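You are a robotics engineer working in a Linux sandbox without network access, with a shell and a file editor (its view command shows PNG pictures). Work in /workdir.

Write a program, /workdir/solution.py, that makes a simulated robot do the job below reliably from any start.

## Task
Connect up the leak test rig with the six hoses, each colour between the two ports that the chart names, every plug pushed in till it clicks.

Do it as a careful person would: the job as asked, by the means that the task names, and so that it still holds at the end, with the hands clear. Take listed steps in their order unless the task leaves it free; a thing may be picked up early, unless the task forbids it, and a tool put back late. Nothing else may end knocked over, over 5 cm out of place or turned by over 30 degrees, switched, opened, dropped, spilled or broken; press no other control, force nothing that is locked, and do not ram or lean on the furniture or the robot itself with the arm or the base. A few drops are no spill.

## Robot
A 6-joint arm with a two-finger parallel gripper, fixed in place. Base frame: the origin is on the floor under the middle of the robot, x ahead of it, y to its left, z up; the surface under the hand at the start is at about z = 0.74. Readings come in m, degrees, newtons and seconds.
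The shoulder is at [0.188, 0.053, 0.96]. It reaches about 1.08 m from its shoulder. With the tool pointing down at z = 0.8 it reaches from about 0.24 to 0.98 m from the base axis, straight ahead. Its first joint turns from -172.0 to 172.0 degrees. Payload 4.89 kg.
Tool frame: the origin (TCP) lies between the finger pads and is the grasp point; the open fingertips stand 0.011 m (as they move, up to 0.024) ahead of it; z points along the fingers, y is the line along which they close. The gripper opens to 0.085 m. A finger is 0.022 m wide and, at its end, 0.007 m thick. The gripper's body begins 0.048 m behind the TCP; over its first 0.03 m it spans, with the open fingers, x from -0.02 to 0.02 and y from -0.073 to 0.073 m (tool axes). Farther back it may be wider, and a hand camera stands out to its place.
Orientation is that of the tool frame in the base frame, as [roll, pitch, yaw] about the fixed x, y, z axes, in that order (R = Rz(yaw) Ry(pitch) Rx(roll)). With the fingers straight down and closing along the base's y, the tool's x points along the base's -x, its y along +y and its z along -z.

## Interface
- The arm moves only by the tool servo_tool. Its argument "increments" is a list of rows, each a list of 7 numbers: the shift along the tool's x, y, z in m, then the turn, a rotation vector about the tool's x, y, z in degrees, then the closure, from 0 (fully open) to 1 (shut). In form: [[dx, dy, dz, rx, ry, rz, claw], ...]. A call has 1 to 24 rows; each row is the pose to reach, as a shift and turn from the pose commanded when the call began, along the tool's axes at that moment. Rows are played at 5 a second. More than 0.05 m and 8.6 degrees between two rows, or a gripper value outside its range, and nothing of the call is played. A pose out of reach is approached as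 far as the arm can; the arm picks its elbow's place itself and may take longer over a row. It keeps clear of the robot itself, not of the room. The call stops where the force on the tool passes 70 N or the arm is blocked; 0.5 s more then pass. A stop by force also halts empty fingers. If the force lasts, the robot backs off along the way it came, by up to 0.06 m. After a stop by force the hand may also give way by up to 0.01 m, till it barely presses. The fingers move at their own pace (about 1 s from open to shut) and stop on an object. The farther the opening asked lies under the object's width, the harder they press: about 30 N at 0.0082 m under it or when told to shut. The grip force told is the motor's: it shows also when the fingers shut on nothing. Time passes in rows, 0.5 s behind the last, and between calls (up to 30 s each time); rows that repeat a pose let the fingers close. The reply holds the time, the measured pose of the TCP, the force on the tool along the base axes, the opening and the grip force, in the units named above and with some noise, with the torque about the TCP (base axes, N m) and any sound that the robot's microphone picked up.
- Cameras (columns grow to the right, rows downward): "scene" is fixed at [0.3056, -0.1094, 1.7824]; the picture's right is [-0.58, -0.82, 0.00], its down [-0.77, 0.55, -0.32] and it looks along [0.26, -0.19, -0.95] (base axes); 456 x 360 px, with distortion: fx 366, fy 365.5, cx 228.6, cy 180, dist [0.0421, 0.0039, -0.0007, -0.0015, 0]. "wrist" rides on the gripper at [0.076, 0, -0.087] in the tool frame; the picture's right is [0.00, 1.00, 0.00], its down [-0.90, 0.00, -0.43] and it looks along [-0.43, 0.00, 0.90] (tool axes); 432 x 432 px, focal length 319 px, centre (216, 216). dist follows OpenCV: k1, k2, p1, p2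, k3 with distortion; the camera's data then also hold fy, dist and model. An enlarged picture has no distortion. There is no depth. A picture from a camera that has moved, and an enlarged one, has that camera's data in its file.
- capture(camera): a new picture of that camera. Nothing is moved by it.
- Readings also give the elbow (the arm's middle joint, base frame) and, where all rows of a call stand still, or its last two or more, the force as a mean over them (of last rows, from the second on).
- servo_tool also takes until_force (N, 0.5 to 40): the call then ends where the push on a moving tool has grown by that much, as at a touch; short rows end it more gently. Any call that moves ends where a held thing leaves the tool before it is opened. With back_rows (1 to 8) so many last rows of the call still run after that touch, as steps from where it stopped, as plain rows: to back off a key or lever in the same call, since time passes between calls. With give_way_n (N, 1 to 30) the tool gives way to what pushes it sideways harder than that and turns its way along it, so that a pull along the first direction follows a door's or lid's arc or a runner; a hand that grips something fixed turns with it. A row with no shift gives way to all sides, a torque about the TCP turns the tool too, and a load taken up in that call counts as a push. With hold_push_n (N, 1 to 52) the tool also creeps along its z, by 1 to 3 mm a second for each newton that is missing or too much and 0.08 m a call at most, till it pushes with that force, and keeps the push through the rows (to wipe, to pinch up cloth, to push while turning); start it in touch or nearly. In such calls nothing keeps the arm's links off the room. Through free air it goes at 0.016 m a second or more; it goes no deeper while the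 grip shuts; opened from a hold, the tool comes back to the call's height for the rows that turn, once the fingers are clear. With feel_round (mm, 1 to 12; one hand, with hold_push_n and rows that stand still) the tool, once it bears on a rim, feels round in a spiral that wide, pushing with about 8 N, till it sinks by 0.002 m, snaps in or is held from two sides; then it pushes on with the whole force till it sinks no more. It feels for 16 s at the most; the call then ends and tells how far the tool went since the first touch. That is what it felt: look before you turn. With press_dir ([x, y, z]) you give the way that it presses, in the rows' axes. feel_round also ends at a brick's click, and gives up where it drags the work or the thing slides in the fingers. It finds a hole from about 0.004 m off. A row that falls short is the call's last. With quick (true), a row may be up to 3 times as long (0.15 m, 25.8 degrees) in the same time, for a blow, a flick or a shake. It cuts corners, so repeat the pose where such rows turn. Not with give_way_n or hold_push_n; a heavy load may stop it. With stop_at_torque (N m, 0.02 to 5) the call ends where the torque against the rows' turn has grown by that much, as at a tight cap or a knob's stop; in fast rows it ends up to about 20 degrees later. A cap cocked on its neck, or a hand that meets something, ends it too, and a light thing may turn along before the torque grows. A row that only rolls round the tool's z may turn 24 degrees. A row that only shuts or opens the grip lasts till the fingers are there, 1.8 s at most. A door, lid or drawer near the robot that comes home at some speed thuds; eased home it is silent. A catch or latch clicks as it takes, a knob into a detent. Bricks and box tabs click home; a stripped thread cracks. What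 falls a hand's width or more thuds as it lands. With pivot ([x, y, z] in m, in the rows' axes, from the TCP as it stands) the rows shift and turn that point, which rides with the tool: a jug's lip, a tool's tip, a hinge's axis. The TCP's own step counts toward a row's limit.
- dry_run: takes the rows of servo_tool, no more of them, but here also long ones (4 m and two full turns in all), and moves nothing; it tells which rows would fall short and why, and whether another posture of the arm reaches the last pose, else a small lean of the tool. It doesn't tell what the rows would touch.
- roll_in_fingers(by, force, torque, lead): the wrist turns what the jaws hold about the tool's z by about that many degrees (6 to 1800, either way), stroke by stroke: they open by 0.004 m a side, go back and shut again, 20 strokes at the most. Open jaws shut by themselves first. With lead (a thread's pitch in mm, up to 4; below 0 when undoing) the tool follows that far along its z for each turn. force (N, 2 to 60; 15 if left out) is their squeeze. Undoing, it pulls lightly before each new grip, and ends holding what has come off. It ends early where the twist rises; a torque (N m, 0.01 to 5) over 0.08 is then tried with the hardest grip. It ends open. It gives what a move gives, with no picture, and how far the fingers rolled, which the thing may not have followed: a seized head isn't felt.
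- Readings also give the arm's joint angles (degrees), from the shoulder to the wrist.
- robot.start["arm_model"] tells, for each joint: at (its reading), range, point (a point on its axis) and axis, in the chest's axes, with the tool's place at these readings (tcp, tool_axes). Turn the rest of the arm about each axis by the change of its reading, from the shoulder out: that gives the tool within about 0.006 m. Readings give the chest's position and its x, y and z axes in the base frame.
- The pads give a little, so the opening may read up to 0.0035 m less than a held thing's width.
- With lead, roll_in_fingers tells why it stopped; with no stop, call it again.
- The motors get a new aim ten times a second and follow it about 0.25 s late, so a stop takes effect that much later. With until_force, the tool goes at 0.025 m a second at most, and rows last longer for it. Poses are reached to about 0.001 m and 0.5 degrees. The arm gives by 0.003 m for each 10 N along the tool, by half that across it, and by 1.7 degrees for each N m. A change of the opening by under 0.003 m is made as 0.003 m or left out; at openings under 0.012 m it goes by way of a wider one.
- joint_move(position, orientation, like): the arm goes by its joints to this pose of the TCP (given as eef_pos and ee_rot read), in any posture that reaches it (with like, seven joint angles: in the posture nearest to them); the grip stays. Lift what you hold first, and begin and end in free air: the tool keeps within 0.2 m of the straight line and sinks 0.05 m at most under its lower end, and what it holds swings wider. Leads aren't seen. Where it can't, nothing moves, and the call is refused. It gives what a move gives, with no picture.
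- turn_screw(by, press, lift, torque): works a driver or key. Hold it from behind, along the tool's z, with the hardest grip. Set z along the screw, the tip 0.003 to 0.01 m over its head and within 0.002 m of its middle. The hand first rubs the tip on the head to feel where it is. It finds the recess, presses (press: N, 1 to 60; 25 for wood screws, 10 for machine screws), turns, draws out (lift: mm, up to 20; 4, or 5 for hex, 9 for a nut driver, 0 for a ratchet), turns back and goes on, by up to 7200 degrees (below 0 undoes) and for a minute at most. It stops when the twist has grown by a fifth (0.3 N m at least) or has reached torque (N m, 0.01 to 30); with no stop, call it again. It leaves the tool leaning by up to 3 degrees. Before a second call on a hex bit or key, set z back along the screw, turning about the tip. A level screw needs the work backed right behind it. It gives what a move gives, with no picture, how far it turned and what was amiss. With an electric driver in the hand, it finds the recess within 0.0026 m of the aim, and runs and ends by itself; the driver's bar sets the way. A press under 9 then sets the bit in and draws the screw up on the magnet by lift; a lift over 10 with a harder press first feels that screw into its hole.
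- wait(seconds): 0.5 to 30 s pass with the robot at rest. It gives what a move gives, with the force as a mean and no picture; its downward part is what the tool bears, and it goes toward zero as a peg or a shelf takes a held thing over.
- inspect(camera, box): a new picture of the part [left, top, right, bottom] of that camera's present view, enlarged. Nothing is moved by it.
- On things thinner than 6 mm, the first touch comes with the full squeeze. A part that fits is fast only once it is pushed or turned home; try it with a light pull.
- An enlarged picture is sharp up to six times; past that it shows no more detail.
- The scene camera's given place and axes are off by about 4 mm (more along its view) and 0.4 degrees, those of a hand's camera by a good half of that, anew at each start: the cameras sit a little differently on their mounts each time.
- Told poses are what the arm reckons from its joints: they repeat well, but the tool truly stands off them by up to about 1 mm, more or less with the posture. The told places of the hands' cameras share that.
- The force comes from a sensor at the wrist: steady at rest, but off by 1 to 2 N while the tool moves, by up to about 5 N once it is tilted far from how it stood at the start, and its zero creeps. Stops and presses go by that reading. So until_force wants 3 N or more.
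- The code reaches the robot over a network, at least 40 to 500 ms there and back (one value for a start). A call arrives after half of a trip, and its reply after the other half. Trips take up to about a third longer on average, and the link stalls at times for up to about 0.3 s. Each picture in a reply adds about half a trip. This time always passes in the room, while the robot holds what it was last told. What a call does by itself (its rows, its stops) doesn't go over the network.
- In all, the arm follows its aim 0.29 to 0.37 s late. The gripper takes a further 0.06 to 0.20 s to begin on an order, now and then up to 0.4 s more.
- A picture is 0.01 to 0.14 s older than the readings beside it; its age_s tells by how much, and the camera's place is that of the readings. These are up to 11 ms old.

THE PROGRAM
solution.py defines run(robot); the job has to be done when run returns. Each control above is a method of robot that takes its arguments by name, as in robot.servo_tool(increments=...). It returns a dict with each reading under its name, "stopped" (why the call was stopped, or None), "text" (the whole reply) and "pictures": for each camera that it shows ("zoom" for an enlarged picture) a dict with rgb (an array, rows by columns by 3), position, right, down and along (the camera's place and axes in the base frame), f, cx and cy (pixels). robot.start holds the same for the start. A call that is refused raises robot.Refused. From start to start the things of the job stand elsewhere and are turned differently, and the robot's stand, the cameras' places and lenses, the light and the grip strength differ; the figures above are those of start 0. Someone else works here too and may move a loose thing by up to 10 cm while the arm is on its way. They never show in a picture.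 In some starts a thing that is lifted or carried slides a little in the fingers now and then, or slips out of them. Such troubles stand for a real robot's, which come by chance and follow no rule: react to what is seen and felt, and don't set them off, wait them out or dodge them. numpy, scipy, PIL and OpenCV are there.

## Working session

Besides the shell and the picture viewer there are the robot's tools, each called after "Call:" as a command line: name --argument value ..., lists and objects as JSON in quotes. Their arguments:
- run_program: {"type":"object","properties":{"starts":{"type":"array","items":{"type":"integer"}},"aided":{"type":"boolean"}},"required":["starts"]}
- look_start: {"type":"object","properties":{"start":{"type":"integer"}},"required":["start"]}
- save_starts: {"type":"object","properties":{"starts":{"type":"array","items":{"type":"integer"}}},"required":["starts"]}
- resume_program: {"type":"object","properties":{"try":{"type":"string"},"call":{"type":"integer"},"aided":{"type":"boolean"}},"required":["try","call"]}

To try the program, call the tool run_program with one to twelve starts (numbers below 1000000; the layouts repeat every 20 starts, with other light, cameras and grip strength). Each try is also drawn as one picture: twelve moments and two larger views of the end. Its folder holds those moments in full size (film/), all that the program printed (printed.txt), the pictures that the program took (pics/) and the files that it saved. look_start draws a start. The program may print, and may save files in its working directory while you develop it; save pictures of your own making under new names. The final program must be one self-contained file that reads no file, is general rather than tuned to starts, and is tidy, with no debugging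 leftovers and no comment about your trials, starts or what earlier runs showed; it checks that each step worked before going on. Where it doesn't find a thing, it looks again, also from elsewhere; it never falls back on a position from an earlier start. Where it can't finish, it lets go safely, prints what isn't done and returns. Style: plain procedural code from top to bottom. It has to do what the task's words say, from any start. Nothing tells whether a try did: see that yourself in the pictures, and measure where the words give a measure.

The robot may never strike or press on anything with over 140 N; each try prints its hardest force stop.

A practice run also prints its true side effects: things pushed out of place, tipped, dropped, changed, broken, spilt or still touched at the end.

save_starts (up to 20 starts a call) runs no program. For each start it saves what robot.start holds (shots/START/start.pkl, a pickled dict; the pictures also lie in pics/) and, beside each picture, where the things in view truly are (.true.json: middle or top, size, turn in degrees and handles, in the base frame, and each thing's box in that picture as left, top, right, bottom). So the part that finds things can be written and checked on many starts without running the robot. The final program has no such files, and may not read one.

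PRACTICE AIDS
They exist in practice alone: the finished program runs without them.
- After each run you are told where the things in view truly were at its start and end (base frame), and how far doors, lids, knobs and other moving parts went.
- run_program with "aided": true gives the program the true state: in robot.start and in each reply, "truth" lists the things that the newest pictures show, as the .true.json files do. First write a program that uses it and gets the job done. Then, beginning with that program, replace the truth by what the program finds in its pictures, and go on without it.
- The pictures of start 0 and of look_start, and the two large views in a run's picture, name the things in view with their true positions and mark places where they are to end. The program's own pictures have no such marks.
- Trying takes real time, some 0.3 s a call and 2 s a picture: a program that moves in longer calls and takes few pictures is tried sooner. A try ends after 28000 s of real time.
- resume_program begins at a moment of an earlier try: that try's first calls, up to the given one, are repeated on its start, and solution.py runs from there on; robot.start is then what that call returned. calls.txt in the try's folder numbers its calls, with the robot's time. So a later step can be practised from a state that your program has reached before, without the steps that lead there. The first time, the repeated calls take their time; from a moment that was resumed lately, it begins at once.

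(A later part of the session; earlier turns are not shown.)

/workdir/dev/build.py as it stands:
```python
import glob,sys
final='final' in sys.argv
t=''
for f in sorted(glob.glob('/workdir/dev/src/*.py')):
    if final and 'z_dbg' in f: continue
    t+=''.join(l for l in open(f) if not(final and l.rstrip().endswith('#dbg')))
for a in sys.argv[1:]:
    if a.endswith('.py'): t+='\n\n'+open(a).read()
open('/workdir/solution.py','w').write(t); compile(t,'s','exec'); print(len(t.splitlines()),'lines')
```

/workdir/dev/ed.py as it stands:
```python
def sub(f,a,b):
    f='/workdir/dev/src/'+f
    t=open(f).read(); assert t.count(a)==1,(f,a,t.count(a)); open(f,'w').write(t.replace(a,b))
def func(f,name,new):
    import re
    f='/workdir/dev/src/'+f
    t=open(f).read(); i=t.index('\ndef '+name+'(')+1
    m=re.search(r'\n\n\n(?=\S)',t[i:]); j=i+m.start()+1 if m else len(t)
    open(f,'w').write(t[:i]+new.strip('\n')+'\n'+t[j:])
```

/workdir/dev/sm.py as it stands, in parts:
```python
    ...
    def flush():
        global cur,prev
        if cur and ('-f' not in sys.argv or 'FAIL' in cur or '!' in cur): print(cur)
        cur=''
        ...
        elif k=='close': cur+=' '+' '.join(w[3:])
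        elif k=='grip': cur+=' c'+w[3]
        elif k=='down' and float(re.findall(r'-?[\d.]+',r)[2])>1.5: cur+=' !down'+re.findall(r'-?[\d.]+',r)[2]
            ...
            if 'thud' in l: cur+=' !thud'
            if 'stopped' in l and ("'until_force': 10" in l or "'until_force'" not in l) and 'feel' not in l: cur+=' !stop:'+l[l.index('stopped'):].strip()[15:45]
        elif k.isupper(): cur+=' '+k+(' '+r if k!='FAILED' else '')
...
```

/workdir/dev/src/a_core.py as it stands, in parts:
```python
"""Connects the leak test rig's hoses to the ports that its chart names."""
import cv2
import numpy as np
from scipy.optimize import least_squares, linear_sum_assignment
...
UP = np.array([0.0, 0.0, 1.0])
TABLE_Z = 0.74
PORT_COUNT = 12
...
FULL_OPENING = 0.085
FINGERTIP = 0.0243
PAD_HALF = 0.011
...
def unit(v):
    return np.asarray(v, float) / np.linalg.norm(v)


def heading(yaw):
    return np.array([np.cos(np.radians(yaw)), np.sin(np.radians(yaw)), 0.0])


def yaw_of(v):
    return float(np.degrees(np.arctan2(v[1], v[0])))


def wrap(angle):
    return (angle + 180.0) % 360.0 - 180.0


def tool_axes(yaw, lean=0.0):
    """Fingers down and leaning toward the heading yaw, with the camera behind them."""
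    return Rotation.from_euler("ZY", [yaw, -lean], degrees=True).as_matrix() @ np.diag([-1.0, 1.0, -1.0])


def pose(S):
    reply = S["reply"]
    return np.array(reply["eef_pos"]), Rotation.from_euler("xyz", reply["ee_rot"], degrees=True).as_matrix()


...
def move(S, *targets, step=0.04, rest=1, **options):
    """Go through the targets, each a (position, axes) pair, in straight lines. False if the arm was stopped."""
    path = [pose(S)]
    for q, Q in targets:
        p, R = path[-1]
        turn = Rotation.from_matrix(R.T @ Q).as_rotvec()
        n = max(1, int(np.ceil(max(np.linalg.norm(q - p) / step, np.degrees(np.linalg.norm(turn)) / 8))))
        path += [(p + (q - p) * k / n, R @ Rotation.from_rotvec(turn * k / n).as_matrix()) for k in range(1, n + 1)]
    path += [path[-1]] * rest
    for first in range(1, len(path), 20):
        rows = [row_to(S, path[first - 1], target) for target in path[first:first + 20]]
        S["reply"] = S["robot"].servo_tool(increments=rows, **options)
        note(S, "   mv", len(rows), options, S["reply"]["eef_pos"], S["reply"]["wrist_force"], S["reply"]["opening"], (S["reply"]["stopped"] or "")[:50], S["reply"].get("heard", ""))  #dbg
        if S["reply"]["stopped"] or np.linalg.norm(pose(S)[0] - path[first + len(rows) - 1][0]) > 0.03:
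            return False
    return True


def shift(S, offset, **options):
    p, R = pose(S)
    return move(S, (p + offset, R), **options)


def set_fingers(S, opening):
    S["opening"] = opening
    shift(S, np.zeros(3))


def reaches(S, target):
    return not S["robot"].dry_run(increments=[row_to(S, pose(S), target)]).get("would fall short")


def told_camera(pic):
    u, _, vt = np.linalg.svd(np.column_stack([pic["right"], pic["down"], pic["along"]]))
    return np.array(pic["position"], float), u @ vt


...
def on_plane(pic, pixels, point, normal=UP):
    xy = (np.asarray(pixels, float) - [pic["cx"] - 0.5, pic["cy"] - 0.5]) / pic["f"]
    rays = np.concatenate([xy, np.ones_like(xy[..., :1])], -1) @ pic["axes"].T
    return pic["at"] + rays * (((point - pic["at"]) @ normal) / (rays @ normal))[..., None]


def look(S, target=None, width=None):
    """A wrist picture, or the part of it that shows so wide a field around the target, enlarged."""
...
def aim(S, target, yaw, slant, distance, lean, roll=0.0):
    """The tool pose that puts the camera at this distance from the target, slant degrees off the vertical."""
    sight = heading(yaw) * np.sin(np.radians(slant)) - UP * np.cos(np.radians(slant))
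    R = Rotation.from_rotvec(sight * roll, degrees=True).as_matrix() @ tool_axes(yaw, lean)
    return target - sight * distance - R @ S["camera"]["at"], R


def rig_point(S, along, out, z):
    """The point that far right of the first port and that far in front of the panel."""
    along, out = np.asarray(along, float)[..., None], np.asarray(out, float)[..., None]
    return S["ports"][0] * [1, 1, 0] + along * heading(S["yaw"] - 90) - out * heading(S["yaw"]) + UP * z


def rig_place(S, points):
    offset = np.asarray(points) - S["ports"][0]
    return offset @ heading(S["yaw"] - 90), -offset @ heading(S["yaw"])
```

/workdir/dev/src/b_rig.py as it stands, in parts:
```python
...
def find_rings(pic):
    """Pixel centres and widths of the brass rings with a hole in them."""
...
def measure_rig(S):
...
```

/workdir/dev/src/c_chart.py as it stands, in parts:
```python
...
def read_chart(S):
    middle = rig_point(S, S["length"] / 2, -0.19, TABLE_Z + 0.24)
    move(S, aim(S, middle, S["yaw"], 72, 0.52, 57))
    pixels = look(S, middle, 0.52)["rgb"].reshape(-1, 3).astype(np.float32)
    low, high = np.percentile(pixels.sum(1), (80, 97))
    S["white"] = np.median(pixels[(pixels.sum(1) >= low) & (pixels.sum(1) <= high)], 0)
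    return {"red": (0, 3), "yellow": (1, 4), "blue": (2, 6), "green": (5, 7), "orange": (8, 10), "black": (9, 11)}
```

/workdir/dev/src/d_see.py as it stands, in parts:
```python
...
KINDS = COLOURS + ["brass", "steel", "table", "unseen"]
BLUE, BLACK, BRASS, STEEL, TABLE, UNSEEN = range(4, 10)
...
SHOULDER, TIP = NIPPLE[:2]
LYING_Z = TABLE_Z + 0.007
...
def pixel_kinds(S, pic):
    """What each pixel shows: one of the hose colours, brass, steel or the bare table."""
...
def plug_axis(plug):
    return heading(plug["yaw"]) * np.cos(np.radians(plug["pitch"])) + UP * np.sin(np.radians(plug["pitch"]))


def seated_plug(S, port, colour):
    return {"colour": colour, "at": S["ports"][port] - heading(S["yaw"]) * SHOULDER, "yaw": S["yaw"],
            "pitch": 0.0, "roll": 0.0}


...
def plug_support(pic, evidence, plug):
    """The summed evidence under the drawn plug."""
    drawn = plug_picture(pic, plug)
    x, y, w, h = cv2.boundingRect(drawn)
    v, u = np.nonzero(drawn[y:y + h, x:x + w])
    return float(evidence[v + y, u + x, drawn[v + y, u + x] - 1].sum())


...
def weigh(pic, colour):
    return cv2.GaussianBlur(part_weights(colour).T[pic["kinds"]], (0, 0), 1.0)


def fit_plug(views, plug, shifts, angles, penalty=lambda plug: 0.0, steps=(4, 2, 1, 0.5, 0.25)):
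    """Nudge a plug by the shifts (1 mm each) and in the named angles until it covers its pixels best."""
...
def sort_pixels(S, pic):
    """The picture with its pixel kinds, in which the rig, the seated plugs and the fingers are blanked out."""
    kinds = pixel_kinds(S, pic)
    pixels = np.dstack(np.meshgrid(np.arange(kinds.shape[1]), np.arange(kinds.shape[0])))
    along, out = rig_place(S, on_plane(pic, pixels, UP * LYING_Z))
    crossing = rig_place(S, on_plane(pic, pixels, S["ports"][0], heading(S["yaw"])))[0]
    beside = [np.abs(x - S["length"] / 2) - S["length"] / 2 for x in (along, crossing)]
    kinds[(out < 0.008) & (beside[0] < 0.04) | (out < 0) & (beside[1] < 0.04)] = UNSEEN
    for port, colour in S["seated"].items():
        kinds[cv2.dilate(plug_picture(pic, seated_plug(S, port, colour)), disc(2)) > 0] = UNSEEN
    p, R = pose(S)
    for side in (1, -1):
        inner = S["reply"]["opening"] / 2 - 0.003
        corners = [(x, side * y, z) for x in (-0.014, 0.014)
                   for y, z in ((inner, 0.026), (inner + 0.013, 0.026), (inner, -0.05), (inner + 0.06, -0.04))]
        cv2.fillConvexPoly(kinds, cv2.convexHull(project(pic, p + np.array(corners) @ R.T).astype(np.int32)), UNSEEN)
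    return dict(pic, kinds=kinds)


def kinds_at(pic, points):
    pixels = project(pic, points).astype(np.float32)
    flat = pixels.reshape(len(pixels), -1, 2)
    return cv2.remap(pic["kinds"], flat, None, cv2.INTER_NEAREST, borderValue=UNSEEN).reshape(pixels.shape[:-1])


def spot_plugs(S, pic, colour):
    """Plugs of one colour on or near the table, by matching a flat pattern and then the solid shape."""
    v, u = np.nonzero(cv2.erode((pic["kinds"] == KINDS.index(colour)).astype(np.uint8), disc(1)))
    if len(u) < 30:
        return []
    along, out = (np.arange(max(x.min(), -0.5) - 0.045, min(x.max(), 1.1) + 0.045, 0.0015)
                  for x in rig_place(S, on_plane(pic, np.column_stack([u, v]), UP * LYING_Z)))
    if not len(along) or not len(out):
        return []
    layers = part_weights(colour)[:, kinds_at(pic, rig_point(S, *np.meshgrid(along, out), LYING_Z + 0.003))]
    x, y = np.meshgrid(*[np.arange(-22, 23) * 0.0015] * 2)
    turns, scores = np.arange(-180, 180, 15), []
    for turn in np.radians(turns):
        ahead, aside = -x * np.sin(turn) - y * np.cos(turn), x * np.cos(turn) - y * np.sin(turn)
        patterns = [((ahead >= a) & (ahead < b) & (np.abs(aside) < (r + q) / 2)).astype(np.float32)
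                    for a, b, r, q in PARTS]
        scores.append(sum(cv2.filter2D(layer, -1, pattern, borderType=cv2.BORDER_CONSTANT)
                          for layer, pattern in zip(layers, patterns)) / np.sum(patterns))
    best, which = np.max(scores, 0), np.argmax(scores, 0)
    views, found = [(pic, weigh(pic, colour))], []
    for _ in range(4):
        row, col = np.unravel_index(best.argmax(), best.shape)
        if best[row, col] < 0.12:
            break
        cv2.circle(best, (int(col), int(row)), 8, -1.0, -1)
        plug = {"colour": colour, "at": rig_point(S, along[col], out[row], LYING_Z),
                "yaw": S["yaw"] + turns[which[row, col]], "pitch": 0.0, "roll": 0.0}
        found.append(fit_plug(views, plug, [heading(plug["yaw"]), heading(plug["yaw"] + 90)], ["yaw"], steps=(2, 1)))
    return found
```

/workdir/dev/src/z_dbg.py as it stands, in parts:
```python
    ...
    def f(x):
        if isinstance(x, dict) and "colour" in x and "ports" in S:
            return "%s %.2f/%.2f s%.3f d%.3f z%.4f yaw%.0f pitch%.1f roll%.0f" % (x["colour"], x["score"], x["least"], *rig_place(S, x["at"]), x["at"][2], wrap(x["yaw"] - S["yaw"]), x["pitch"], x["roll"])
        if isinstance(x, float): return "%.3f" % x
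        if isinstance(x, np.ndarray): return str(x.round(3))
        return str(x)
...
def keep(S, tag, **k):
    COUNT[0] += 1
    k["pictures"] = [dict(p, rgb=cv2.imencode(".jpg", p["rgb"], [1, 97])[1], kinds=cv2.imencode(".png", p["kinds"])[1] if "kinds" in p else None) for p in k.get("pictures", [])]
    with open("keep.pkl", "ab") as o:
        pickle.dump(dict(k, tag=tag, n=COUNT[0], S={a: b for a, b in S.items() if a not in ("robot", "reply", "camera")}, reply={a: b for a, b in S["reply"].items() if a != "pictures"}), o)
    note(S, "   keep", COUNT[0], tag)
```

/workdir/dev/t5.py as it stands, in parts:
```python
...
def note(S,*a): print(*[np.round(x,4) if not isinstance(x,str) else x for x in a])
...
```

View /workdir/pics/a.png

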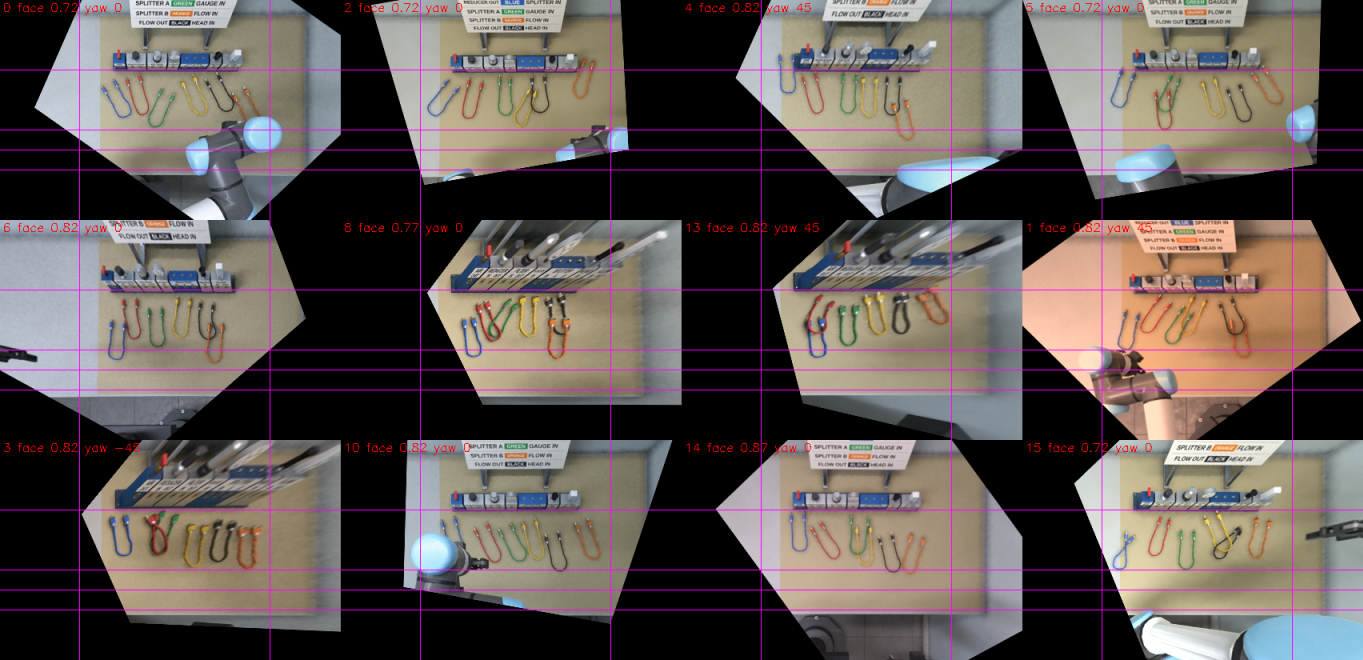

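```bash
cd /workdir/dev; rm src/e_work.py; cat > src/e_plan.py <<'E'


# ---------------------------------------------------------------- choosing what to do next

GRIP_OPENING = 0.023
CLEAR_Z = TABLE_Z + 0.2
HANG_HEIGHT = 0.32

# Outer points of the hand in the tool frame, with the fingers at GRIP_OPENING.
HAND = np.array([(x, side * y, z) for side in (1, -1) for x, y, z in (
    (0.011, 0.019, 0.024), (-0.011, 0.019, 0.024), (0.011, 0.025, 0.018), (-0.011, 0.025, 0.018),
    (0.014, 0.05, -0.02), (-0.014, 0.05, -0.02), (0.02, 0.07, -0.06), (-0.02, 0.07, -0.06),
    (-0.054, 0.018, -0.082), (-0.054, 0.018, -0.125), (0.1, 0.04, -0.082), (0.1, 0.04, -0.125),
    (0.083, 0.0, -0.08), (-0.035, 0.035, -0.2), (0.035, 0.035, -0.2))])

# Ways to lower a hanging hose, measured from its first port toward the side that the hose curves to:
# where the held plug comes down (aside, out), where the free plug ends (aside, out, turn), and a cost.
LANDINGS = [((-0.1, 0.2), (0.085, 0.04, 12), 0.3), ((0.0, 0.1), (0.112, 0.06, 28), 0.1),
            ((0.0, 0.18), (0.135, 0.095, 46), 0.0), ((0.1, 0.2), (0.157, 0.164, 75), 0.05)]


def open_ports(S, colour):
    return [port for port in S["chart"][colour] if port not in S["seated"]]


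def port_along(S, port):
    return rig_place(S, S["ports"][port])[0]


def overview(S, ends, count, out):
    places = np.linspace(-ends, S["length"] + ends, count)
    S["opening"] = FULL_OPENING
    pictures = []
    for along in places[::-1] if rig_place(S, pose(S)[0])[0] > S["length"] / 2 else places:
        move(S, aim(S, rig_point(S, along, out, TABLE_Z), S["yaw"], 15, 0.41, 0))
        pictures.append(sort_pixels(S, look(S)))
    return pictures


def loose_plugs(S, pictures, colour):
    wanted, found = len(open_ports(S, colour)), []
    spotted = [plug for pic in pictures if wanted for plug in spot_plugs(S, pic, colour) if plug["score"] > 0.15]
    for plug in sorted(spotted, key=lambda plug: -plug["score"]):
        if all(np.linalg.norm(plug["at"] - other["at"]) > 0.014 for other in found):
            found.append(plug)
    return found[:wanted]


def survey(S):
    """Look down on the table, and farther afield if a plug is missing. Gives the pictures and the plugs by colour."""
    pictures = overview(S, 0.05, 4, 0.12)
    plugs = {colour: loose_plugs(S, pictures, colour) for colour in S["chart"] if open_ports(S, colour)}
    missing = [colour for colour in plugs if not any(plug["score"] > 0.3 for plug in plugs[colour])]
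    if missing:
        pictures += overview(S, 0.12, 4, 0.3)
        plugs.update({colour: loose_plugs(S, pictures, colour) for colour in missing})
    keep(S, "survey", pictures=pictures, plugs=sum(plugs.values(), []))  #dbg
    note(S, "survey", *["%s %.2f(%.3f,%.3f,%d)" % (q["colour"], q["score"], *rig_place(S, q["at"]), wrap(q["yaw"] - S["yaw"])) for q in sum(plugs.values(), [])])  #dbg
    return pictures, plugs


def hits_rig(S, target):
    points = target[0] + HAND @ target[1].T
    along, out = rig_place(S, points)
    top = TABLE_Z + np.select([out < -0.13, out < -0.009, out < 0.003, out < 0.008], [0.45, 0.146, 0.09, 0.009], -1)
    if np.any((points[:, 2] < top) & (np.abs(along - S["length"] / 2) < S["length"] / 2 + 0.04)):
        return True
    low = (points[:, 2] < S["ports"][0, 2] + 0.012) & (out < 0.04)
    return any(np.any(low & (np.abs(along - port_along(S, port)) < 0.012)) for port in S["seated"])


def grip_pose(plug, lean, back):
    """The tool pose that takes the plug that far behind its middle, with the fingertips just under its axis."""
    point = plug["at"] - plug_axis(plug) * back
    slant = np.radians(lean + plug["pitch"])
    under = point[2] - max(TABLE_Z + 0.001, point[2] - 0.0065)
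    R = tool_axes(plug["yaw"], lean + plug["pitch"])
    return point - R[:, 2] * (FINGERTIP + (PAD_HALF * abs(np.sin(slant)) - under) / np.cos(slant)), R


def crowding(pictures, target, inner=0.0105):
    """How much of the fingers' way down is not seen to be free, from 0 to 1."""
    x, y, z = np.meshgrid(np.linspace(-PAD_HALF, PAD_HALF, 9), np.arange(inner, 0.026, 0.0012),
                          FINGERTIP - np.array([0.001, 0.004, 0.008, 0.014, 0.022, 0.032]), indexing="ij")
    swept = (y < 0.0195) | (z < FINGERTIP - 0.007)
    worst = 0.0
    for side in (1, -1):
        points = target[0] + np.stack([x, side * y, z], -1) @ target[1].T
        kinds = np.array([kinds_at(pic, points) for pic in pictures])
        blocked = swept & ~np.any(kinds == TABLE, 0) & ~np.all(kinds == UNSEEN, 0)
        worst = max(worst, blocked.any(2).mean())
    return worst


def plug_grips(S, pictures, plug):
    """(cost, tool pose) for each way to take the plug so that it can be pushed in, the best first."""
    grips = []
    for lean in (15, 12, 20, 26):
        for back in (0.003, 0.0, 0.007):
            target = grip_pose(plug, lean, back)
            if not hits_rig(S, target) and -20 < lean + plug["pitch"] < 32:
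                grips.append((crowding(pictures, target) + 0.003 * abs(lean - 15) + 10 * abs(back - 0.003), target))
    return sorted(grips, key=lambda grip: grip[0])


def clutter(S, pictures, colour, along, out):
    """The share of the room around that place which things other than this hose take up."""
    x, y, z = np.meshgrid(np.linspace(-0.036, 0.036, 25), np.linspace(-0.036, 0.036, 25), (0.004, 0.016, 0.028))
    points = rig_point(S, along + x, out + y, 0.0) + UP * (TABLE_Z + z[..., None])
    kinds = np.array([kinds_at(pic, points) for pic in pictures])
    taken = ~np.any((kinds == TABLE) | (kinds == KINDS.index(colour)), 0) & ~np.all(kinds == UNSEEN, 0)
    return np.average(taken.any(2), weights=np.exp(-(x ** 2 + y ** 2)[..., 0] / 0.0012))


def misses_at(S, colour, point):
    return sum(c == colour and np.linalg.norm((q - point)[:2]) < 0.02 for c, q in S["misses"])


def plan_landing(S, pictures, colour, side):
    """(cost, first port, where to come down) for a hose that curves to the right (1) or left (-1) of its held plug."""
    port = min(S["chart"][colour]) if side > 0 else max(S["chart"][colour])
    along, options = port_along(S, port), []
    for (aside, out), (end_aside, end_out, _), cost in LANDINGS:
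        end = along + side * end_aside, end_out
        cost += 4 * clutter(S, pictures, colour, *end)
        cost += 1.5 * clutter(S, pictures, colour, along + side * (aside + 0.095), out + 0.015)
        cost += 0.7 * S["landings"].count((colour, along + side * aside, out))
        options.append((cost, port, (along + side * aside, out)))
    return min(options)


def curve_side(plug, mates):
    """1 if the hose curves to the right of this plug, -1 if to the left."""
    behind = [other["at"] - 0.12 * plug_axis(other) for other in (plug, *mates)]
    return 1 if not mates or (behind[1] - behind[0]) @ heading(plug["yaw"] - 90) > 0 else -1


def burial_costs(S, plugs):
    """For each hose: if it goes first, how badly loose plugs must come to lie under connected hoses."""
    def covers(colour, plug):
        (along, out), ports = rig_place(S, plug["at"]), S["chart"][colour]
        return port_along(S, min(ports)) - 0.025 < along < port_along(S, max(ports)) + 0.025 and out < 0.2

    covering = {colour: [{c for c in S["chart"] if c != colour and covers(c, plug)} for plug in found]
                for colour, found in plugs.items()}
    costs = {}
    for order in permutations(plugs):
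        cost = 0.0
        for k, colour in enumerate(order):
            buried = [bool(above - set(order[k:])) for above in covering[colour]]
            cost += 0.3 * sum(buried) + 1.2 * all(buried)
        costs[order[0]] = min(cost, costs.get(order[0], np.inf))
    return costs


def choose(S, pictures, plugs):
    """The next job: a plug to take, its port and where to lower its hose; or a hose to be freed."""
    started = [colour for colour in plugs if len(open_ports(S, colour)) == 1]
    burial = {started[0]: 0.0} if started else burial_costs(S, plugs)
    jobs = []
    for colour, cost in burial.items():
        rescues = S["rescues"].count(colour)
        jobs.append((cost + 2.0 + 0.5 * rescues, {"colour": colour, "plug": None}))
        for plug in plugs[colour]:
            grips = plug_grips(S, pictures, plug)
            risk = 3 * (grips[0][0] if grips else 1.0) + 1.1 * misses_at(S, colour, plug["at"]) - plug["score"]
            if started:
                landing_cost, port, landing = 0.0, open_ports(S, colour)[0], None
            else:
                side = curve_side(plug, [other for other in plugs[colour] if other is not plug])
                landing_cost, port, landing = plan_landing(S, pictures, colour, side)
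            jobs.append((cost + risk + 0.5 * landing_cost, {"colour": colour, "plug": plug, "port": port, "landing": landing}))
    note(S, "jobs", *["%s%s %.2f" % (j["colour"], j.get("port", "-"), c) for c, j in sorted(jobs, key=lambda job: job[0])[:6]])  #dbg
    return min(jobs, key=lambda job: job[0])[1]
E
cat > src/f_work.py <<'E'


# ---------------------------------------------------------------- gripping

def holding(S):
    return 0.012 < S["reply"]["opening"] < 0.0175


def above(target, height):
    p, R = target
    return p - R[:, 2] * 0.03 + UP * height, R


def close_on(S, target):
    """Go down to the grip gently and shut the fingers. False if they met something on the way."""
    p, R = target
    if not move(S, above(target, 0.0), until_force=6):
        return False
    move(S, (p - R[:, 2] * 0.018, R), rest=0, until_force=5)
    move(S, target, step=0.002, until_force=4)
    note(S, "down", (p - pose(S)[0]) @ R * 1000)  #dbg
    if np.linalg.norm(pose(S)[0] - p) > 0.005:
        return False
    set_fingers(S, 0.0)
    note(S, "shut", S["reply"]["opening"], S["reply"]["grip_force"])  #dbg
    return True


def in_hand(S, plug):
    """The plug's place in the tool frame, once the fingers have centred it."""
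    p, R = pose(S)
    at, axis = R.T @ (plug["at"] - p), R.T @ plug_axis(plug)
    return {"colour": plug["colour"], "at": at * [1, 0, 1], "axis": unit(axis * [1, 0, 1]), "roll": plug["roll"]}


def measure_plug(pictures, plug):
    """Fit the plug to near pictures, first trying the heights along the line in which it was spotted."""
    views = [(pic, weigh(pic, plug["colour"])) for pic in pictures]
    sight = plug["eye"] - plug["at"]
    guesses = [dict(plug, at=plug["at"] + sight / sight[2] * rise) for rise in np.arange(0, 0.045, 0.005)]
    plug = max(guesses, key=lambda guess: sum(plug_support(*view, guess) for view in views))
    return fit_plug(views, plug, [heading(plug["yaw"]), heading(plug["yaw"] + 90), UP], ["yaw", "pitch", "roll"])


def best_grip(S, pictures, plug):
    grips = plug_grips(S, pictures, plug) if plug["least"] > 0.3 else []
    note(S, "grip cost", grips[0][0] if grips else None)  #dbg
    return next((target for cost, target in grips if cost < 0.45 and reaches(S, target)), None)


def pick(S, plug, fussy):
    """Measure the plug from near by and take it. Gives its place in the hand, or None."""
    pictures = []
    for side in (0.08, -0.08):
        p, R = aim(S, plug["at"], S["yaw"], 18, 0.27, 10)
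        move(S, (p + heading(S["yaw"] + 90) * side, R))
        pictures.append(sort_pixels(S, look(S, plug["at"], 0.12)))
    plug = measure_plug(pictures, plug)
    keep(S, "close", pictures=pictures, plugs=[plug])  #dbg
    note(S, "close", plug)  #dbg
    weighed_down = plug["pitch"] > 5
    target = None if fussy and weighed_down else best_grip(S, pictures, plug)
    S["opening"] = GRIP_OPENING
    if target is None or not move(S, above(target, 0.12), above(target, 0.05)):
        return None
    pictures.append(sort_pixels(S, look(S, plug["at"], 0.1)))
    plug = measure_plug(pictures, plug)
    keep(S, "above", pictures=pictures, plugs=[plug])  #dbg
    note(S, "above", plug)  #dbg
    target = best_grip(S, pictures, plug)
    return in_hand(S, plug) if target and close_on(S, target) and holding(S) else None


def grip_seated(S, plug):
    """Take a plug that sticks in its port."""
    target = grip_pose(plug, 15, 0.004)
    S["opening"] = GRIP_OPENING
    arrived = move(S, above(target, 0.12), above(target, 0.03))
    return in_hand(S, plug) if arrived and close_on(S, target) and holding(S) else None


def let_go(S):
    if S["opening"] == 0:
        set_fingers(S, max(GRIP_OPENING, S["reply"]["opening"] + 0.008))
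    p, R = pose(S)
    q = p - R[:, 2] * 0.04 if p[2] < CLEAR_Z else p
    move(S, (q, R), (np.r_[q[:2], max(q[2], CLEAR_Z)] - heading(S["yaw"]) * 0.03, R))


def put_down(S):
    """Lay whatever the fingers hold on the table, away from the rig, and rise."""
    if S["opening"] == 0 and S["reply"]["opening"] > 0.003:
        shift(S, -heading(S["yaw"]) * max(0.0, 0.11 - rig_place(S, pose(S)[0])[1]), until_force=15)
        shift(S, UP * min(0.0, TABLE_Z + 0.05 - pose(S)[0][2]), until_force=6)
        shift(S, UP * min(0.0, TABLE_Z + 0.029 - pose(S)[0][2]), step=0.002, until_force=4)
    let_go(S)


# ---------------------------------------------------------------- carrying and pushing in

GIVE = 0.00046
SEAT_DEPTH = 0.0123


def tool_for(held, point, yaw):
    """The tool pose that holds the plug level and heading yaw, with its middle at the point."""
    top = unit(np.cross(held["axis"], [0, 1, 0]))
    local = np.array([held["axis"], np.cross(top, held["axis"]), top])
    R = np.column_stack([heading(yaw), heading(yaw + 90), UP]) @ local
    return point - R @ held["at"], R


def held_plug(S, held):
    p, R = pose(S)
    axis = R @ held["axis"]
    return {"colour": held["colour"], "at": p + R @ held["at"], "yaw": yaw_of(axis),
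            "pitch": np.degrees(np.arcsin(axis[2])), "roll": held["roll"]}


def carry(S, held, port, landing):
    """Bring the held plug before its port. With a landing, the hose is lifted clear and lowered there first."""
    def spot(along, out, height):
        return tool_for(held, rig_point(S, along, out, TABLE_Z + height), S["yaw"])

    along, out = rig_place(S, held_plug(S, held)["at"])
    if not move(S, above(pose(S), 0.0), above(pose(S), 0.04), until_force=7):
        return False
    if landing:
        S["landings"].append((held["colour"], *landing))
        if not (move(S, spot(along, max(out, 0.14), HANG_HEIGHT), until_force=7)
                and move(S, spot(*landing, HANG_HEIGHT), step=0.02, rest=3)
                and move(S, spot(*landing, 0.1), spot(port_along(S, port), 0.07, 0.09), step=0.015)):
            return False
    elif not move(S, spot(port_along(S, port), 0.07, 0.1), until_force=7):
        return False
    return holding(S)


def check_hand(S, held, hole, touched):
    """See from before the port how the plug sits in the fingers and where the hole is. Gives both."""
    ahead, side = heading(S["yaw"]), heading(S["yaw"] + 90)
    move(S, tool_for(held, hole - ahead * (TIP + 0.02), S["yaw"]), rest=2, until_force=8)
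    guess = held_plug(S, held)
    pic = look(S, guess["at"] + ahead * 0.015, 0.07)
    pic["kinds"] = pixel_kinds(S, pic)

    def penalty(plug):
        sunk = 0.0 if touched else (plug["at"][2] - guess["at"][2]) / 0.001
        return 0.003 * sunk ** 2 + 0.0001 * (plug["pitch"] - guess["pitch"]) ** 2

    shifts = [side, UP] if touched else [side, UP, ahead, unit(guess["at"] - pic["at"])]
    plug = fit_plug([(pic, weigh(pic, held["colour"]))], guess, shifts, ["pitch", "roll"], penalty)
    rings = [on_plane(pic, centre, hole, ahead) for centre, _ in find_rings(pic)]
    keep(S, "hand2" if touched else "hand", pictures=[pic], plugs=[plug], guess=guess, hole=hole)  #dbg
    note(S, "hand %.2f" % plug["score"], (plug["at"] - guess["at"]) @ np.column_stack([ahead, side, UP]) * 1000, plug["pitch"] - guess["pitch"], plug["roll"])  #dbg
    note(S, "rings", *[(ring - hole) @ np.column_stack([side, UP]) * 1000 for ring in rings])  #dbg
    p, R = pose(S)
    held = dict(held, at=R.T @ (plug["at"] - p), axis=R.T @ plug_axis(plug), roll=plug["roll"], score=plug["score"])
    return held, next((ring for ring in rings if np.linalg.norm(ring - hole) < 0.004), hole)


def pushback(S):
    return (S["idle"] - S["reply"]["wrist_force"]) @ heading(S["yaw"])


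def line_up(S, held, point):
    """Hold the tip just before the point, and note the force that the wrist reads there."""
    target = tool_for(held, point - heading(S["yaw"]) * (TIP + 0.005), S["yaw"])
    move(S, target, until_force=6)
    move(S, target, rest=2)
    S["idle"], S["heard"] = np.array(S["reply"]["wrist_force"]), ""


def press(S, limit):
    """Step toward the panel until the plug snaps in or pushes back with the limit."""
    for _ in range(18):
        if "snap" in S["heard"] or pushback(S) > limit or not shift(S, heading(S["yaw"]) * 0.002, rest=2):
            break
    return "snap" in S["heard"]


def ease_to(S, force):
    shift(S, heading(S["yaw"]) * GIVE * (force - pushback(S)), step=0.003, rest=2)


def tip_depth(S, held, hole):
    return (held_plug(S, held)["at"] - hole) @ heading(S["yaw"]) + TIP


def rock_in(S, hole):
    """Try a plug that binds in its port at slightly different angles."""
    ease_to(S, 4)
    p, R = pose(S)
    side = heading(S["yaw"] + 90)
    for turn in (3 * side, -3 * side, 3 * UP, -3 * UP, 6 * side, -6 * side):
        Q = Rotation.from_rotvec(turn, degrees=True).as_matrix()
        move(S, (hole + Q @ (p - hole), Q @ R), rest=2)
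        note(S, "ROCK", turn.round())  #dbg
        if press(S, 21):
            return True
        ease_to(S, 4)
    return False


def drive_home(S, held, hole):
    """Push until the snap, feeling for the hole if the tip meets the rim, and try the plug with a light pull."""
    if not press(S, 11) and tip_depth(S, held, hole) < 0.003:
        ease_to(S, 3)
        shift(S, np.zeros(3), hold_push_n=12, feel_round=4, press_dir=(pose(S)[1].T @ heading(S["yaw"])).tolist())
        note(S, "felt depth %.1f" % (tip_depth(S, held, hole) * 1000), S["reply"].get("the tool went since the first touch"))  #dbg
    home = tip_depth(S, held, hole) > 0.003 and (press(S, 23) or rock_in(S, hole))
    note(S, "push depth %.1f" % (tip_depth(S, held, hole) * 1000), pushback(S), S["reply"]["wrist_force"] - S["idle"], S["reply"]["torque"])  #dbg
    ease_to(S, 0)
    if home:
        ease_to(S, -4)
        note(S, "pull 0 %.1f depth %.1f" % (pushback(S), tip_depth(S, held, hole) * 1000))  #dbg
        home = tip_depth(S, held, hole) > SEAT_DEPTH - 0.003
        ease_to(S, 0)
    return home


def push_in(S, held, port):
    """Touch the panel to learn how far the tip stands out, line the plug up by sight and push it home."""
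    ahead, hole = heading(S["yaw"]), S["ports"][port]
    for _ in range(3):
        held, hole = check_hand(S, held, hole, False)
        if held["score"] < 0.2 or not holding(S):
            return False
        line_up(S, held, hole + UP * 0.007)
        press(S, 2.5)
        note(S, "touch depth %.1f" % (tip_depth(S, held, hole) * 1000), pushback(S))  #dbg
        held["at"] = held["at"] - pose(S)[1].T @ ahead * tip_depth(S, held, hole)
        shift(S, -ahead * 0.008)
        held, hole = check_hand(S, held, hole, True)
        line_up(S, held, hole)
        if drive_home(S, held, hole):
            return True
        shift(S, -ahead * (tip_depth(S, held, hole) + 0.012), step=0.005)
    return False


def connect(S, held, port, landing):
    if not (held and carry(S, held, port, landing) and push_in(S, held, port)):
        note(S, "FAILED")  #dbg
        put_down(S)
        return False
    S["seated"][port] = held["colour"]
    let_go(S)
    return True


# ---------------------------------------------------------------- freeing a plug that can't be gripped

def lay_again(S, pictures, colour):
    """Draw a hose's only connected plug, and lower the hose so that its free plug lands elsewhere."""
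    port = next(port for port in S["chart"][colour] if port in S["seated"])
    held = grip_seated(S, seated_plug(S, port, colour))
    if held:
        del S["seated"][port]
        shift(S, -heading(S["yaw"]) * 0.03, step=0.003, until_force=25)
    _, port, landing = plan_landing(S, pictures, colour, 1 if port == min(S["chart"][colour]) else -1)
    connect(S, held, port, landing)


def hose_grips(S, pictures, colour, plug):
    """(cost, tool pose) for the stretches where the hose lies on the table, best near the plug."""
    points = rig_point(S, *np.meshgrid(np.arange(-0.3, S["length"] + 0.25, 0.0015), np.arange(0.04, 0.42, 0.0015)),
                       TABLE_Z + 0.004)
    kinds = np.array([kinds_at(pic, points) for pic in pictures])
    own = (kinds == KINDS.index(colour)).sum(0)
    points = points[(own > 0) & (own > 0.6 * (kinds != UNSEEN).sum(0))]
    grips = []
    for point in points[::max(1, len(points) // 80)]:
        near = points[np.linalg.norm(points - point, axis=1) < 0.012]
        spread, axes = np.linalg.eigh(np.cov(near[:, :2].T)) if len(near) > 25 else (np.ones(2), None)
        if spread[0] < 0.0025 ** 2 and spread[1] > 0.005 ** 2:
            yaw = S["yaw"] + (yaw_of(axes[:, 1]) - S["yaw"] + 90) % 180 - 90
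            target = grip_pose({"at": near.mean(0), "yaw": yaw, "pitch": 0.0}, 0, 0.0)
            distance = np.linalg.norm(point - plug["at"]) if plug else 0.06
            if not hits_rig(S, target):
                grips.append((crowding(pictures, target, 0.006) + abs(distance - 0.06)
                              + 0.3 * misses_at(S, colour, point), target))
    return sorted(grips, key=lambda grip: grip[0])


def drag_hose(S, pictures, colour, plugs):
    """Take the hose itself and draw it to where its plug has more room."""
    plug = plugs[S["rescues"].count(colour) % len(plugs)] if plugs else None
    target = next((target for _, target in hose_grips(S, pictures, colour, plug)[:8] if reaches(S, target)), None)
    if target is None:
        return
    grip = np.array(rig_place(S, target[0]))
    tail = np.array(rig_place(S, plug["at"])) if plug else grip - [0, 0.06]
    anchors = [(port_along(S, port), 0.0) for port in S["chart"][colour] if port in S["seated"]]
    options = []
    for length in (0.06, 0.1, 0.14):
        for turn in range(-75, 76, 25):
            goal = grip + length * heading(yaw_of(grip - tail) + turn)[:2]
            end = goal + unit(tail - goal) * np.linalg.norm(tail - grip)
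            stray = max(0, 0.08 - end[1], goal[1] - 0.32, abs(goal[0] - S["length"] / 2) - S["length"] / 2 - 0.12,
                        *(np.linalg.norm(goal - anchor) - 0.22 for anchor in anchors))
            options.append((clutter(S, pictures, colour, *end) + 0.3 * length + 10 * stray, tuple(goal)))
    goal = rig_point(S, *min(options)[1], target[0][2])
    note(S, "DRAG", grip, min(options))  #dbg
    S["misses"].append((colour, target[0]))
    S["opening"] = GRIP_OPENING
    if move(S, above(target, 0.12), above(target, 0.02)) and close_on(S, target) and S["reply"]["opening"] > 0.002:
        move(S, above(target, 0.01), above((goal, target[1]), 0.01), until_force=6)
    put_down(S)


def free_plug(S, pictures, colour, plugs):
    if len(open_ports(S, colour)) == 1 and S["rescues"].count(colour) % 3 != 2:
        note(S, "RELAY")  #dbg
        lay_again(S, pictures, colour)
    else:
        drag_hose(S, pictures, colour, plugs)
    S["rescues"].append(colour)


# ---------------------------------------------------------------- the whole job

def check_seats(S):
    """Look at every connected plug, push again those that stand out and strike off those that are gone."""
    S["opening"] = FULL_OPENING
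    ahead, doubtful = heading(S["yaw"]), []
    for port, colour in sorted(S["seated"].items()):
        seat = seated_plug(S, port, colour)
        move(S, aim(S, seat["at"], S["yaw"], 25, 0.26, 10))
        pic = look(S, seat["at"], 0.08)
        pic["kinds"] = pixel_kinds(S, pic)
        views = [(pic, weigh(pic, colour))]
        guess = max((dict(seat, at=seat["at"] - ahead * gap) for gap in np.arange(0, 0.015, 0.002)),
                    key=lambda guess: plug_support(*views[0], guess))
        plug = fit_plug(views, guess, [ahead, heading(S["yaw"] + 90)], ["yaw", "roll"], steps=(1, 0.5))
        keep(S, "seat", pictures=[pic], plugs=[plug])  #dbg
        note(S, "seat", port, plug["score"], (seat["at"] - plug["at"]) @ ahead * 1000)  #dbg
    return not doubtful


def run(robot):
    camera = robot.start["pictures"]["wrist"]
    S = {"robot": robot, "reply": robot.start, "opening": FULL_OPENING, "mount": np.zeros(6), "heard": "",
         "seated": {}, "misses": [], "landings": [], "rescues": []}
    (p, R), (position, axes) = pose(S), told_camera(camera)
    S["camera"] = dict(camera, at=R.T @ (position - p), axes=R.T @ axes)
    if not (measure_rig(S) or measure_rig(S)):
        print("Nothing is connected: the rig's ports were not found.")
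        return
    S["chart"] = read_chart(S)
    for _ in range(26):
        if len(S["seated"]) == PORT_COUNT and check_seats(S):
            break
        pictures, plugs = survey(S)
        job = choose(S, pictures, plugs)
        colour, plug = job["colour"], job["plug"]
        note(S, "CHOSE", colour, job.get("port"), job.get("landing") and np.round(job["landing"], 2))  #dbg
        if plug is None:
            free_plug(S, pictures, colour, plugs[colour])
            continue
        fussy = job["landing"] is not None and not any(c == colour for c, _ in S["misses"])
        if not connect(S, pick(S, plug, fussy), job["port"], job["landing"]):
            S["misses"].append((colour, plug["at"]))
    survey(S)  #dbg
    print(len(S["seated"]), [c for c, _ in S["misses"]], S["rescues"])  #dbg
E
python3 - <<'E'
from ed import *
sub('a_core.py','import cv2\n','from itertools import permutations\n\nimport cv2\n')
sub('a_core.py','''        note(S, "   mv"''','''        S["heard"] += str(S["reply"].get("heard", ""))
        note(S, "   mv"''')
sub('d_see.py','''(out < 0) & (beside[1] < 0.04)] = UNSEEN''','''(out < 0) & (beside[1] < 0.04) | (out < -0.16)] = UNSEEN''')
sub('d_see.py','''"at": rig_point(S, along[col], out[row], LYING_Z),
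''','''"at": rig_point(S, along[col], out[row], LYING_Z), "eye": pic["at"],
''')
t=open('sm.py').read()
t=t.replace("elif k=='grip': cur+=' c'+w[3]","elif k=='grip': cur+=' c'+w[3][:4]\n        elif k=='seat': seats.append('%.2f/%.1f'%(float(w[3]),float(w[4])))").replace("n=0\n","n=0; seats=[]\n").replace("\n    flush()\n","\n    flush(); print('seats',*seats)\n").replace("""("'until_force': 10" in l""","""("'until_force': 7" in l or "'until_force': 8" in l""")
open('sm.py','w').write(t)
E
python3 build.py
```

```text
1006 lines
```

Call:
run_program --starts '[0,8,14,15]'

```text
start 0: the program ran to its end; ended at 1288 s after 701 calls; force stops 0; side effects: none; picture: runs/015_start0/film.png
truly, at the start (base frame, m): red hose middle [0.57, -0.072, 0.744]; red hose plug middle [0.662, -0.011, 0.747], turned -73.0 degrees; red hose plug middle [0.681, -0.072, 0.747], turned -73.0 degrees; yellow hose middle [0.568, -0.357, 0.744]; yellow hose plug middle [0.653, -0.286, 0.747], turned -67.0 degrees; yellow hose plug middle [0.678, -0.344, 0.747], turned -67.0 degrees; blue hose middle [0.549, 0.024, 0.744]; blue hose plug middle [0.624, 0.105, 0.747], turned -60.0 degrees; blue hose plug middle [0.656, 0.05, 0.747], turned -60.0 degrees; green hose middle [0.504, -0.162, 0.744]; green hose plug middle [0.613, -0.176, 0.747], turned -114.0 degrees; green hose plug middle [0.587, -0.234, 0.747], turned -114.0 degrees; orange hose middle [0.51, -0.62, 0.744]; orange hose plug middle [0.587, -0.541, 0.747], turned -61.0 degrees; orange hose plug middle [0.617, -0.597, 0.747], turned -61.0 degrees; black hose middle [0.58, -0.486, 0.744]
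truly, at the end (base frame, m): red hose middle [0.607, -0.058, 0.767]; red hose plug middle [0.707, 0.019, 0.78], turned -89.0 degrees; red hose plug middle [0.707, -0.134, 0.78], turned -91.0 degrees; yellow hose middle [0.606, -0.106, 0.764]; yellow hose plug middle [0.707, -0.039, 0.78], turned -90.0 degrees; yellow hose plug middle [0.708, -0.173, 0.78], turned -91.0 degrees; blue hose middle [0.615, -0.182, 0.771]; blue hose plug middle [0.707, -0.077, 0.78], turned -89.0 degrees; blue hose plug middle [0.708, -0.288, 0.78], turned -91.0 degrees; green hose middle [0.604, -0.281, 0.764]; green hose plug middle [0.707, -0.231, 0.779], turned -90.0 degrees; green hose plug middle [0.708, -0.327, 0.78], turned -90.0 degrees; orange hose middle [0.605, -0.422, 0.765]; orange hose plug middle [0.708, -0.365, 0.78], turned -90.0 degrees; orange hose plug middle [0.708, -0.481, 0.78], turned -90.0 degrees; black hose middle [0.604, -0.472, 0.769]
12 [] []

start 8: the program ran to its end; ended at 1597 s after 916 calls; force stops 0; side effects: none; picture: runs/015_start8/film.png
truly, at the start (base frame, m): red hose middle [0.592, 0.126, 0.746]; red hose plug middle [0.683, 0.183, 0.747], turned -74.0 degrees; red hose plug middle [0.699, 0.143, 0.747], turned -66.0 degrees; yellow hose middle [0.618, -0.064, 0.744]; yellow hose plug middle [0.722, -0.029, 0.747], turned -88.0 degrees; yellow hose plug middle [0.724, -0.093, 0.747], turned -88.0 degrees; blue hose middle [0.511, 0.21, 0.744]; blue hose plug middle [0.609, 0.255, 0.747], turned -82.0 degrees; blue hose plug middle [0.618, 0.21, 0.747], turned -73.0 degrees; green hose middle [0.608, 0.08, 0.746]; green hose plug middle [0.708, 0.043, 0.748], turned -126.0 degrees; green hose plug middle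 [0.687, 0.009, 0.747], turned -116.0 degrees; orange hose middle [0.508, -0.207, 0.745]; orange hose plug middle [0.615, -0.176, 0.747], turned -90.0 degrees; orange hose plug middle [0.612, -0.241, 0.748], turned -91.0 degrees; black hose middle [0.623, -0.221, 0.744]
truly, at the end (base frame, m): red hose middle [0.658, 0.189, 0.762]; red hose plug middle [0.757, 0.268, 0.779], turned -89.0 degrees; red hose plug middle [0.757, 0.116, 0.78], turned -93.0 degrees; yellow hose middle [0.656, 0.147, 0.766]; yellow hose plug middle [0.757, 0.211, 0.78], turned -89.0 degrees; yellow hose plug middle [0.757, 0.077, 0.78], turned -91.0 degrees; blue hose middle [0.665, 0.067, 0.77]; blue hose plug middle [0.757, 0.172, 0.78], turned -88.0 degrees; blue hose plug middle [0.757, -0.039, 0.78], turned -91.0 degrees; green hose middle [0.704, 0.148, 0.744]; green hose plug middle [0.664, 0.048, 0.747], turned 140.0 degrees; green hose plug middle [0.62, 0.079, 0.747], turned 146.0 degrees; orange hose middle [0.648, -0.142, 0.755]; orange hose plug middle [0.757, -0.115, 0.78], turned -90.0 degrees; orange hose plug middle [0.745, -0.199, 0.748], turned -102.0 degrees; black hose middle [0.654, -0.221, 0.767]
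9 ['red', 'red', 'red', 'red', 'red', 'green', 'yellow', 'yellow', 'yellow', 'yellow', 'yellow', 'yellow', 'orange'] ['red', 'red', 'red', 'yellow', 'yellow', 'yellow']

start 14: the program ran to its end; ended at 1437 s after 688 calls; force stops 0; side effects: none; picture: runs/015_start14/film.png
truly, at the start (base frame, m): red hose middle [0.692, -0.118, 0.744]; red hose plug middle [0.766, -0.037, 0.747], turned -59.0 degrees; red hose plug middle [0.795, -0.081, 0.747], turned -54.0 degrees; yellow hose middle [0.666, -0.297, 0.744]; yellow hose plug middle [0.769, -0.255, 0.747], turned -84.0 degrees; yellow hose plug middle [0.774, -0.323, 0.747], turned -87.0 degrees; blue hose middle [0.729, 0.029, 0.744]; blue hose plug middle [0.831, 0.069, 0.747], turned -85.0 degrees; blue hose plug middle [0.836, 0.006, 0.747], turned -85.0 degrees; green hose middle [0.714, -0.262, 0.749]; green hose plug middle [0.816, -0.314, 0.747], turned 80.0 degrees; green hose plug middle [0.822, -0.228, 0.747], turned 90.0 degrees; orange hose middle [0.624, -0.529, 0.744]; orange hose plug middle [0.735, -0.525, 0.747], turned -105.0 degrees; orange hose plug middle [0.718, -0.587, 0.747], turned -105.0 degrees; black hose middle [0.627, -0.429, 0.744]
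truly, at the end (base frame, m): red hose middle [0.757, -0.058, 0.766]; red hose plug middle [0.857, 0.019, 0.78], turned -89.0 degrees; red hose plug middle [0.857, -0.135, 0.78], turned -91.0 degrees; yellow hose middle [0.755, -0.104, 0.767]; yellow hose plug middle [0.857, -0.039, 0.78], turned -89.0 degrees; yellow hose plug middle [0.857, -0.172, 0.78], turned -92.0 degrees; blue hose middle [0.765, -0.183, 0.774]; blue hose plug middle [0.857, -0.078, 0.78], turned -88.0 degrees; blue hose plug middle [0.857, -0.289, 0.78], turned -91.0 degrees; green hose middle [0.754, -0.278, 0.766]; green hose plug middle [0.857, -0.327, 0.78], turned 90.0 degrees; green hose plug middle [0.857, -0.231, 0.78], turned 90.0 degrees; orange hose middle [0.754, -0.424, 0.768]; orange hose plug middle [0.857, -0.365, 0.78], turned -89.0 degrees; orange hose plug middle [0.857, -0.481, 0.78], turned -90.0 degrees; black hose middle [0.754, -0.471, 0.766]
12 [] []

start 15: the program ran to its end; ended at 1770 s after 1009 calls; force stops 0; side effects: none; picture: runs/015_start15/film.png
truly, at the start (base frame, m): red hose middle [0.564, -0.059, 0.744]; red hose plug middle [0.671, -0.069, 0.747], turned -112.0 degrees; red hose plug middle [0.658, -0.114, 0.747], turned -104.0 degrees; yellow hose middle [0.583, -0.371, 0.747]; yellow hose plug middle [0.667, -0.299, 0.747], turned -66.0 degrees; yellow hose plug middle [0.692, -0.359, 0.748], turned -67.0 degrees; blue hose middle [0.49, 0.116, 0.746]; blue hose plug middle [0.591, 0.098, 0.749], turned 90.0 degrees; blue hose plug middle [0.576, 0.069, 0.747], turned 50.0 degrees; green hose middle [0.495, -0.203, 0.744]; green hose plug middle [0.601, -0.175, 0.747], turned -92.0 degrees; green hose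 plug middle [0.599, -0.238, 0.747], turned -92.0 degrees; orange hose middle [0.557, -0.557, 0.744]; orange hose plug middle [0.667, -0.547, 0.747], turned -102.0 degrees; orange hose plug middle [0.653, -0.61, 0.747], turned -102.0 degrees; black hose middle [0.539, -0.39, 0.746]
truly, at the end (base frame, m): red hose middle [0.607, -0.059, 0.766]; red hose plug middle [0.707, 0.019, 0.78], turned -89.0 degrees; red hose plug middle [0.707, -0.134, 0.78], turned -91.0 degrees; yellow hose middle [0.607, -0.106, 0.762]; yellow hose plug middle [0.707, -0.039, 0.78], turned -90.0 degrees; yellow hose plug middle [0.707, -0.173, 0.78], turned -90.0 degrees; blue hose middle [0.615, -0.181, 0.776]; blue hose plug middle [0.707, -0.077, 0.78], turned 91.0 degrees; orange hose middle [0.605, -0.423, 0.767]; orange hose plug middle [0.708, -0.481, 0.78], turned -90.0 degrees; black hose middle [0.605, -0.472, 0.764]; black hose plug middle [0.708, -0.519, 0.78], turned -90.0 degrees
12 ['yellow', 'yellow', 'yellow', 'blue', 'blue', 'blue', 'blue'] ['yellow', 'blue', 'blue', 'blue', 'blue']
```

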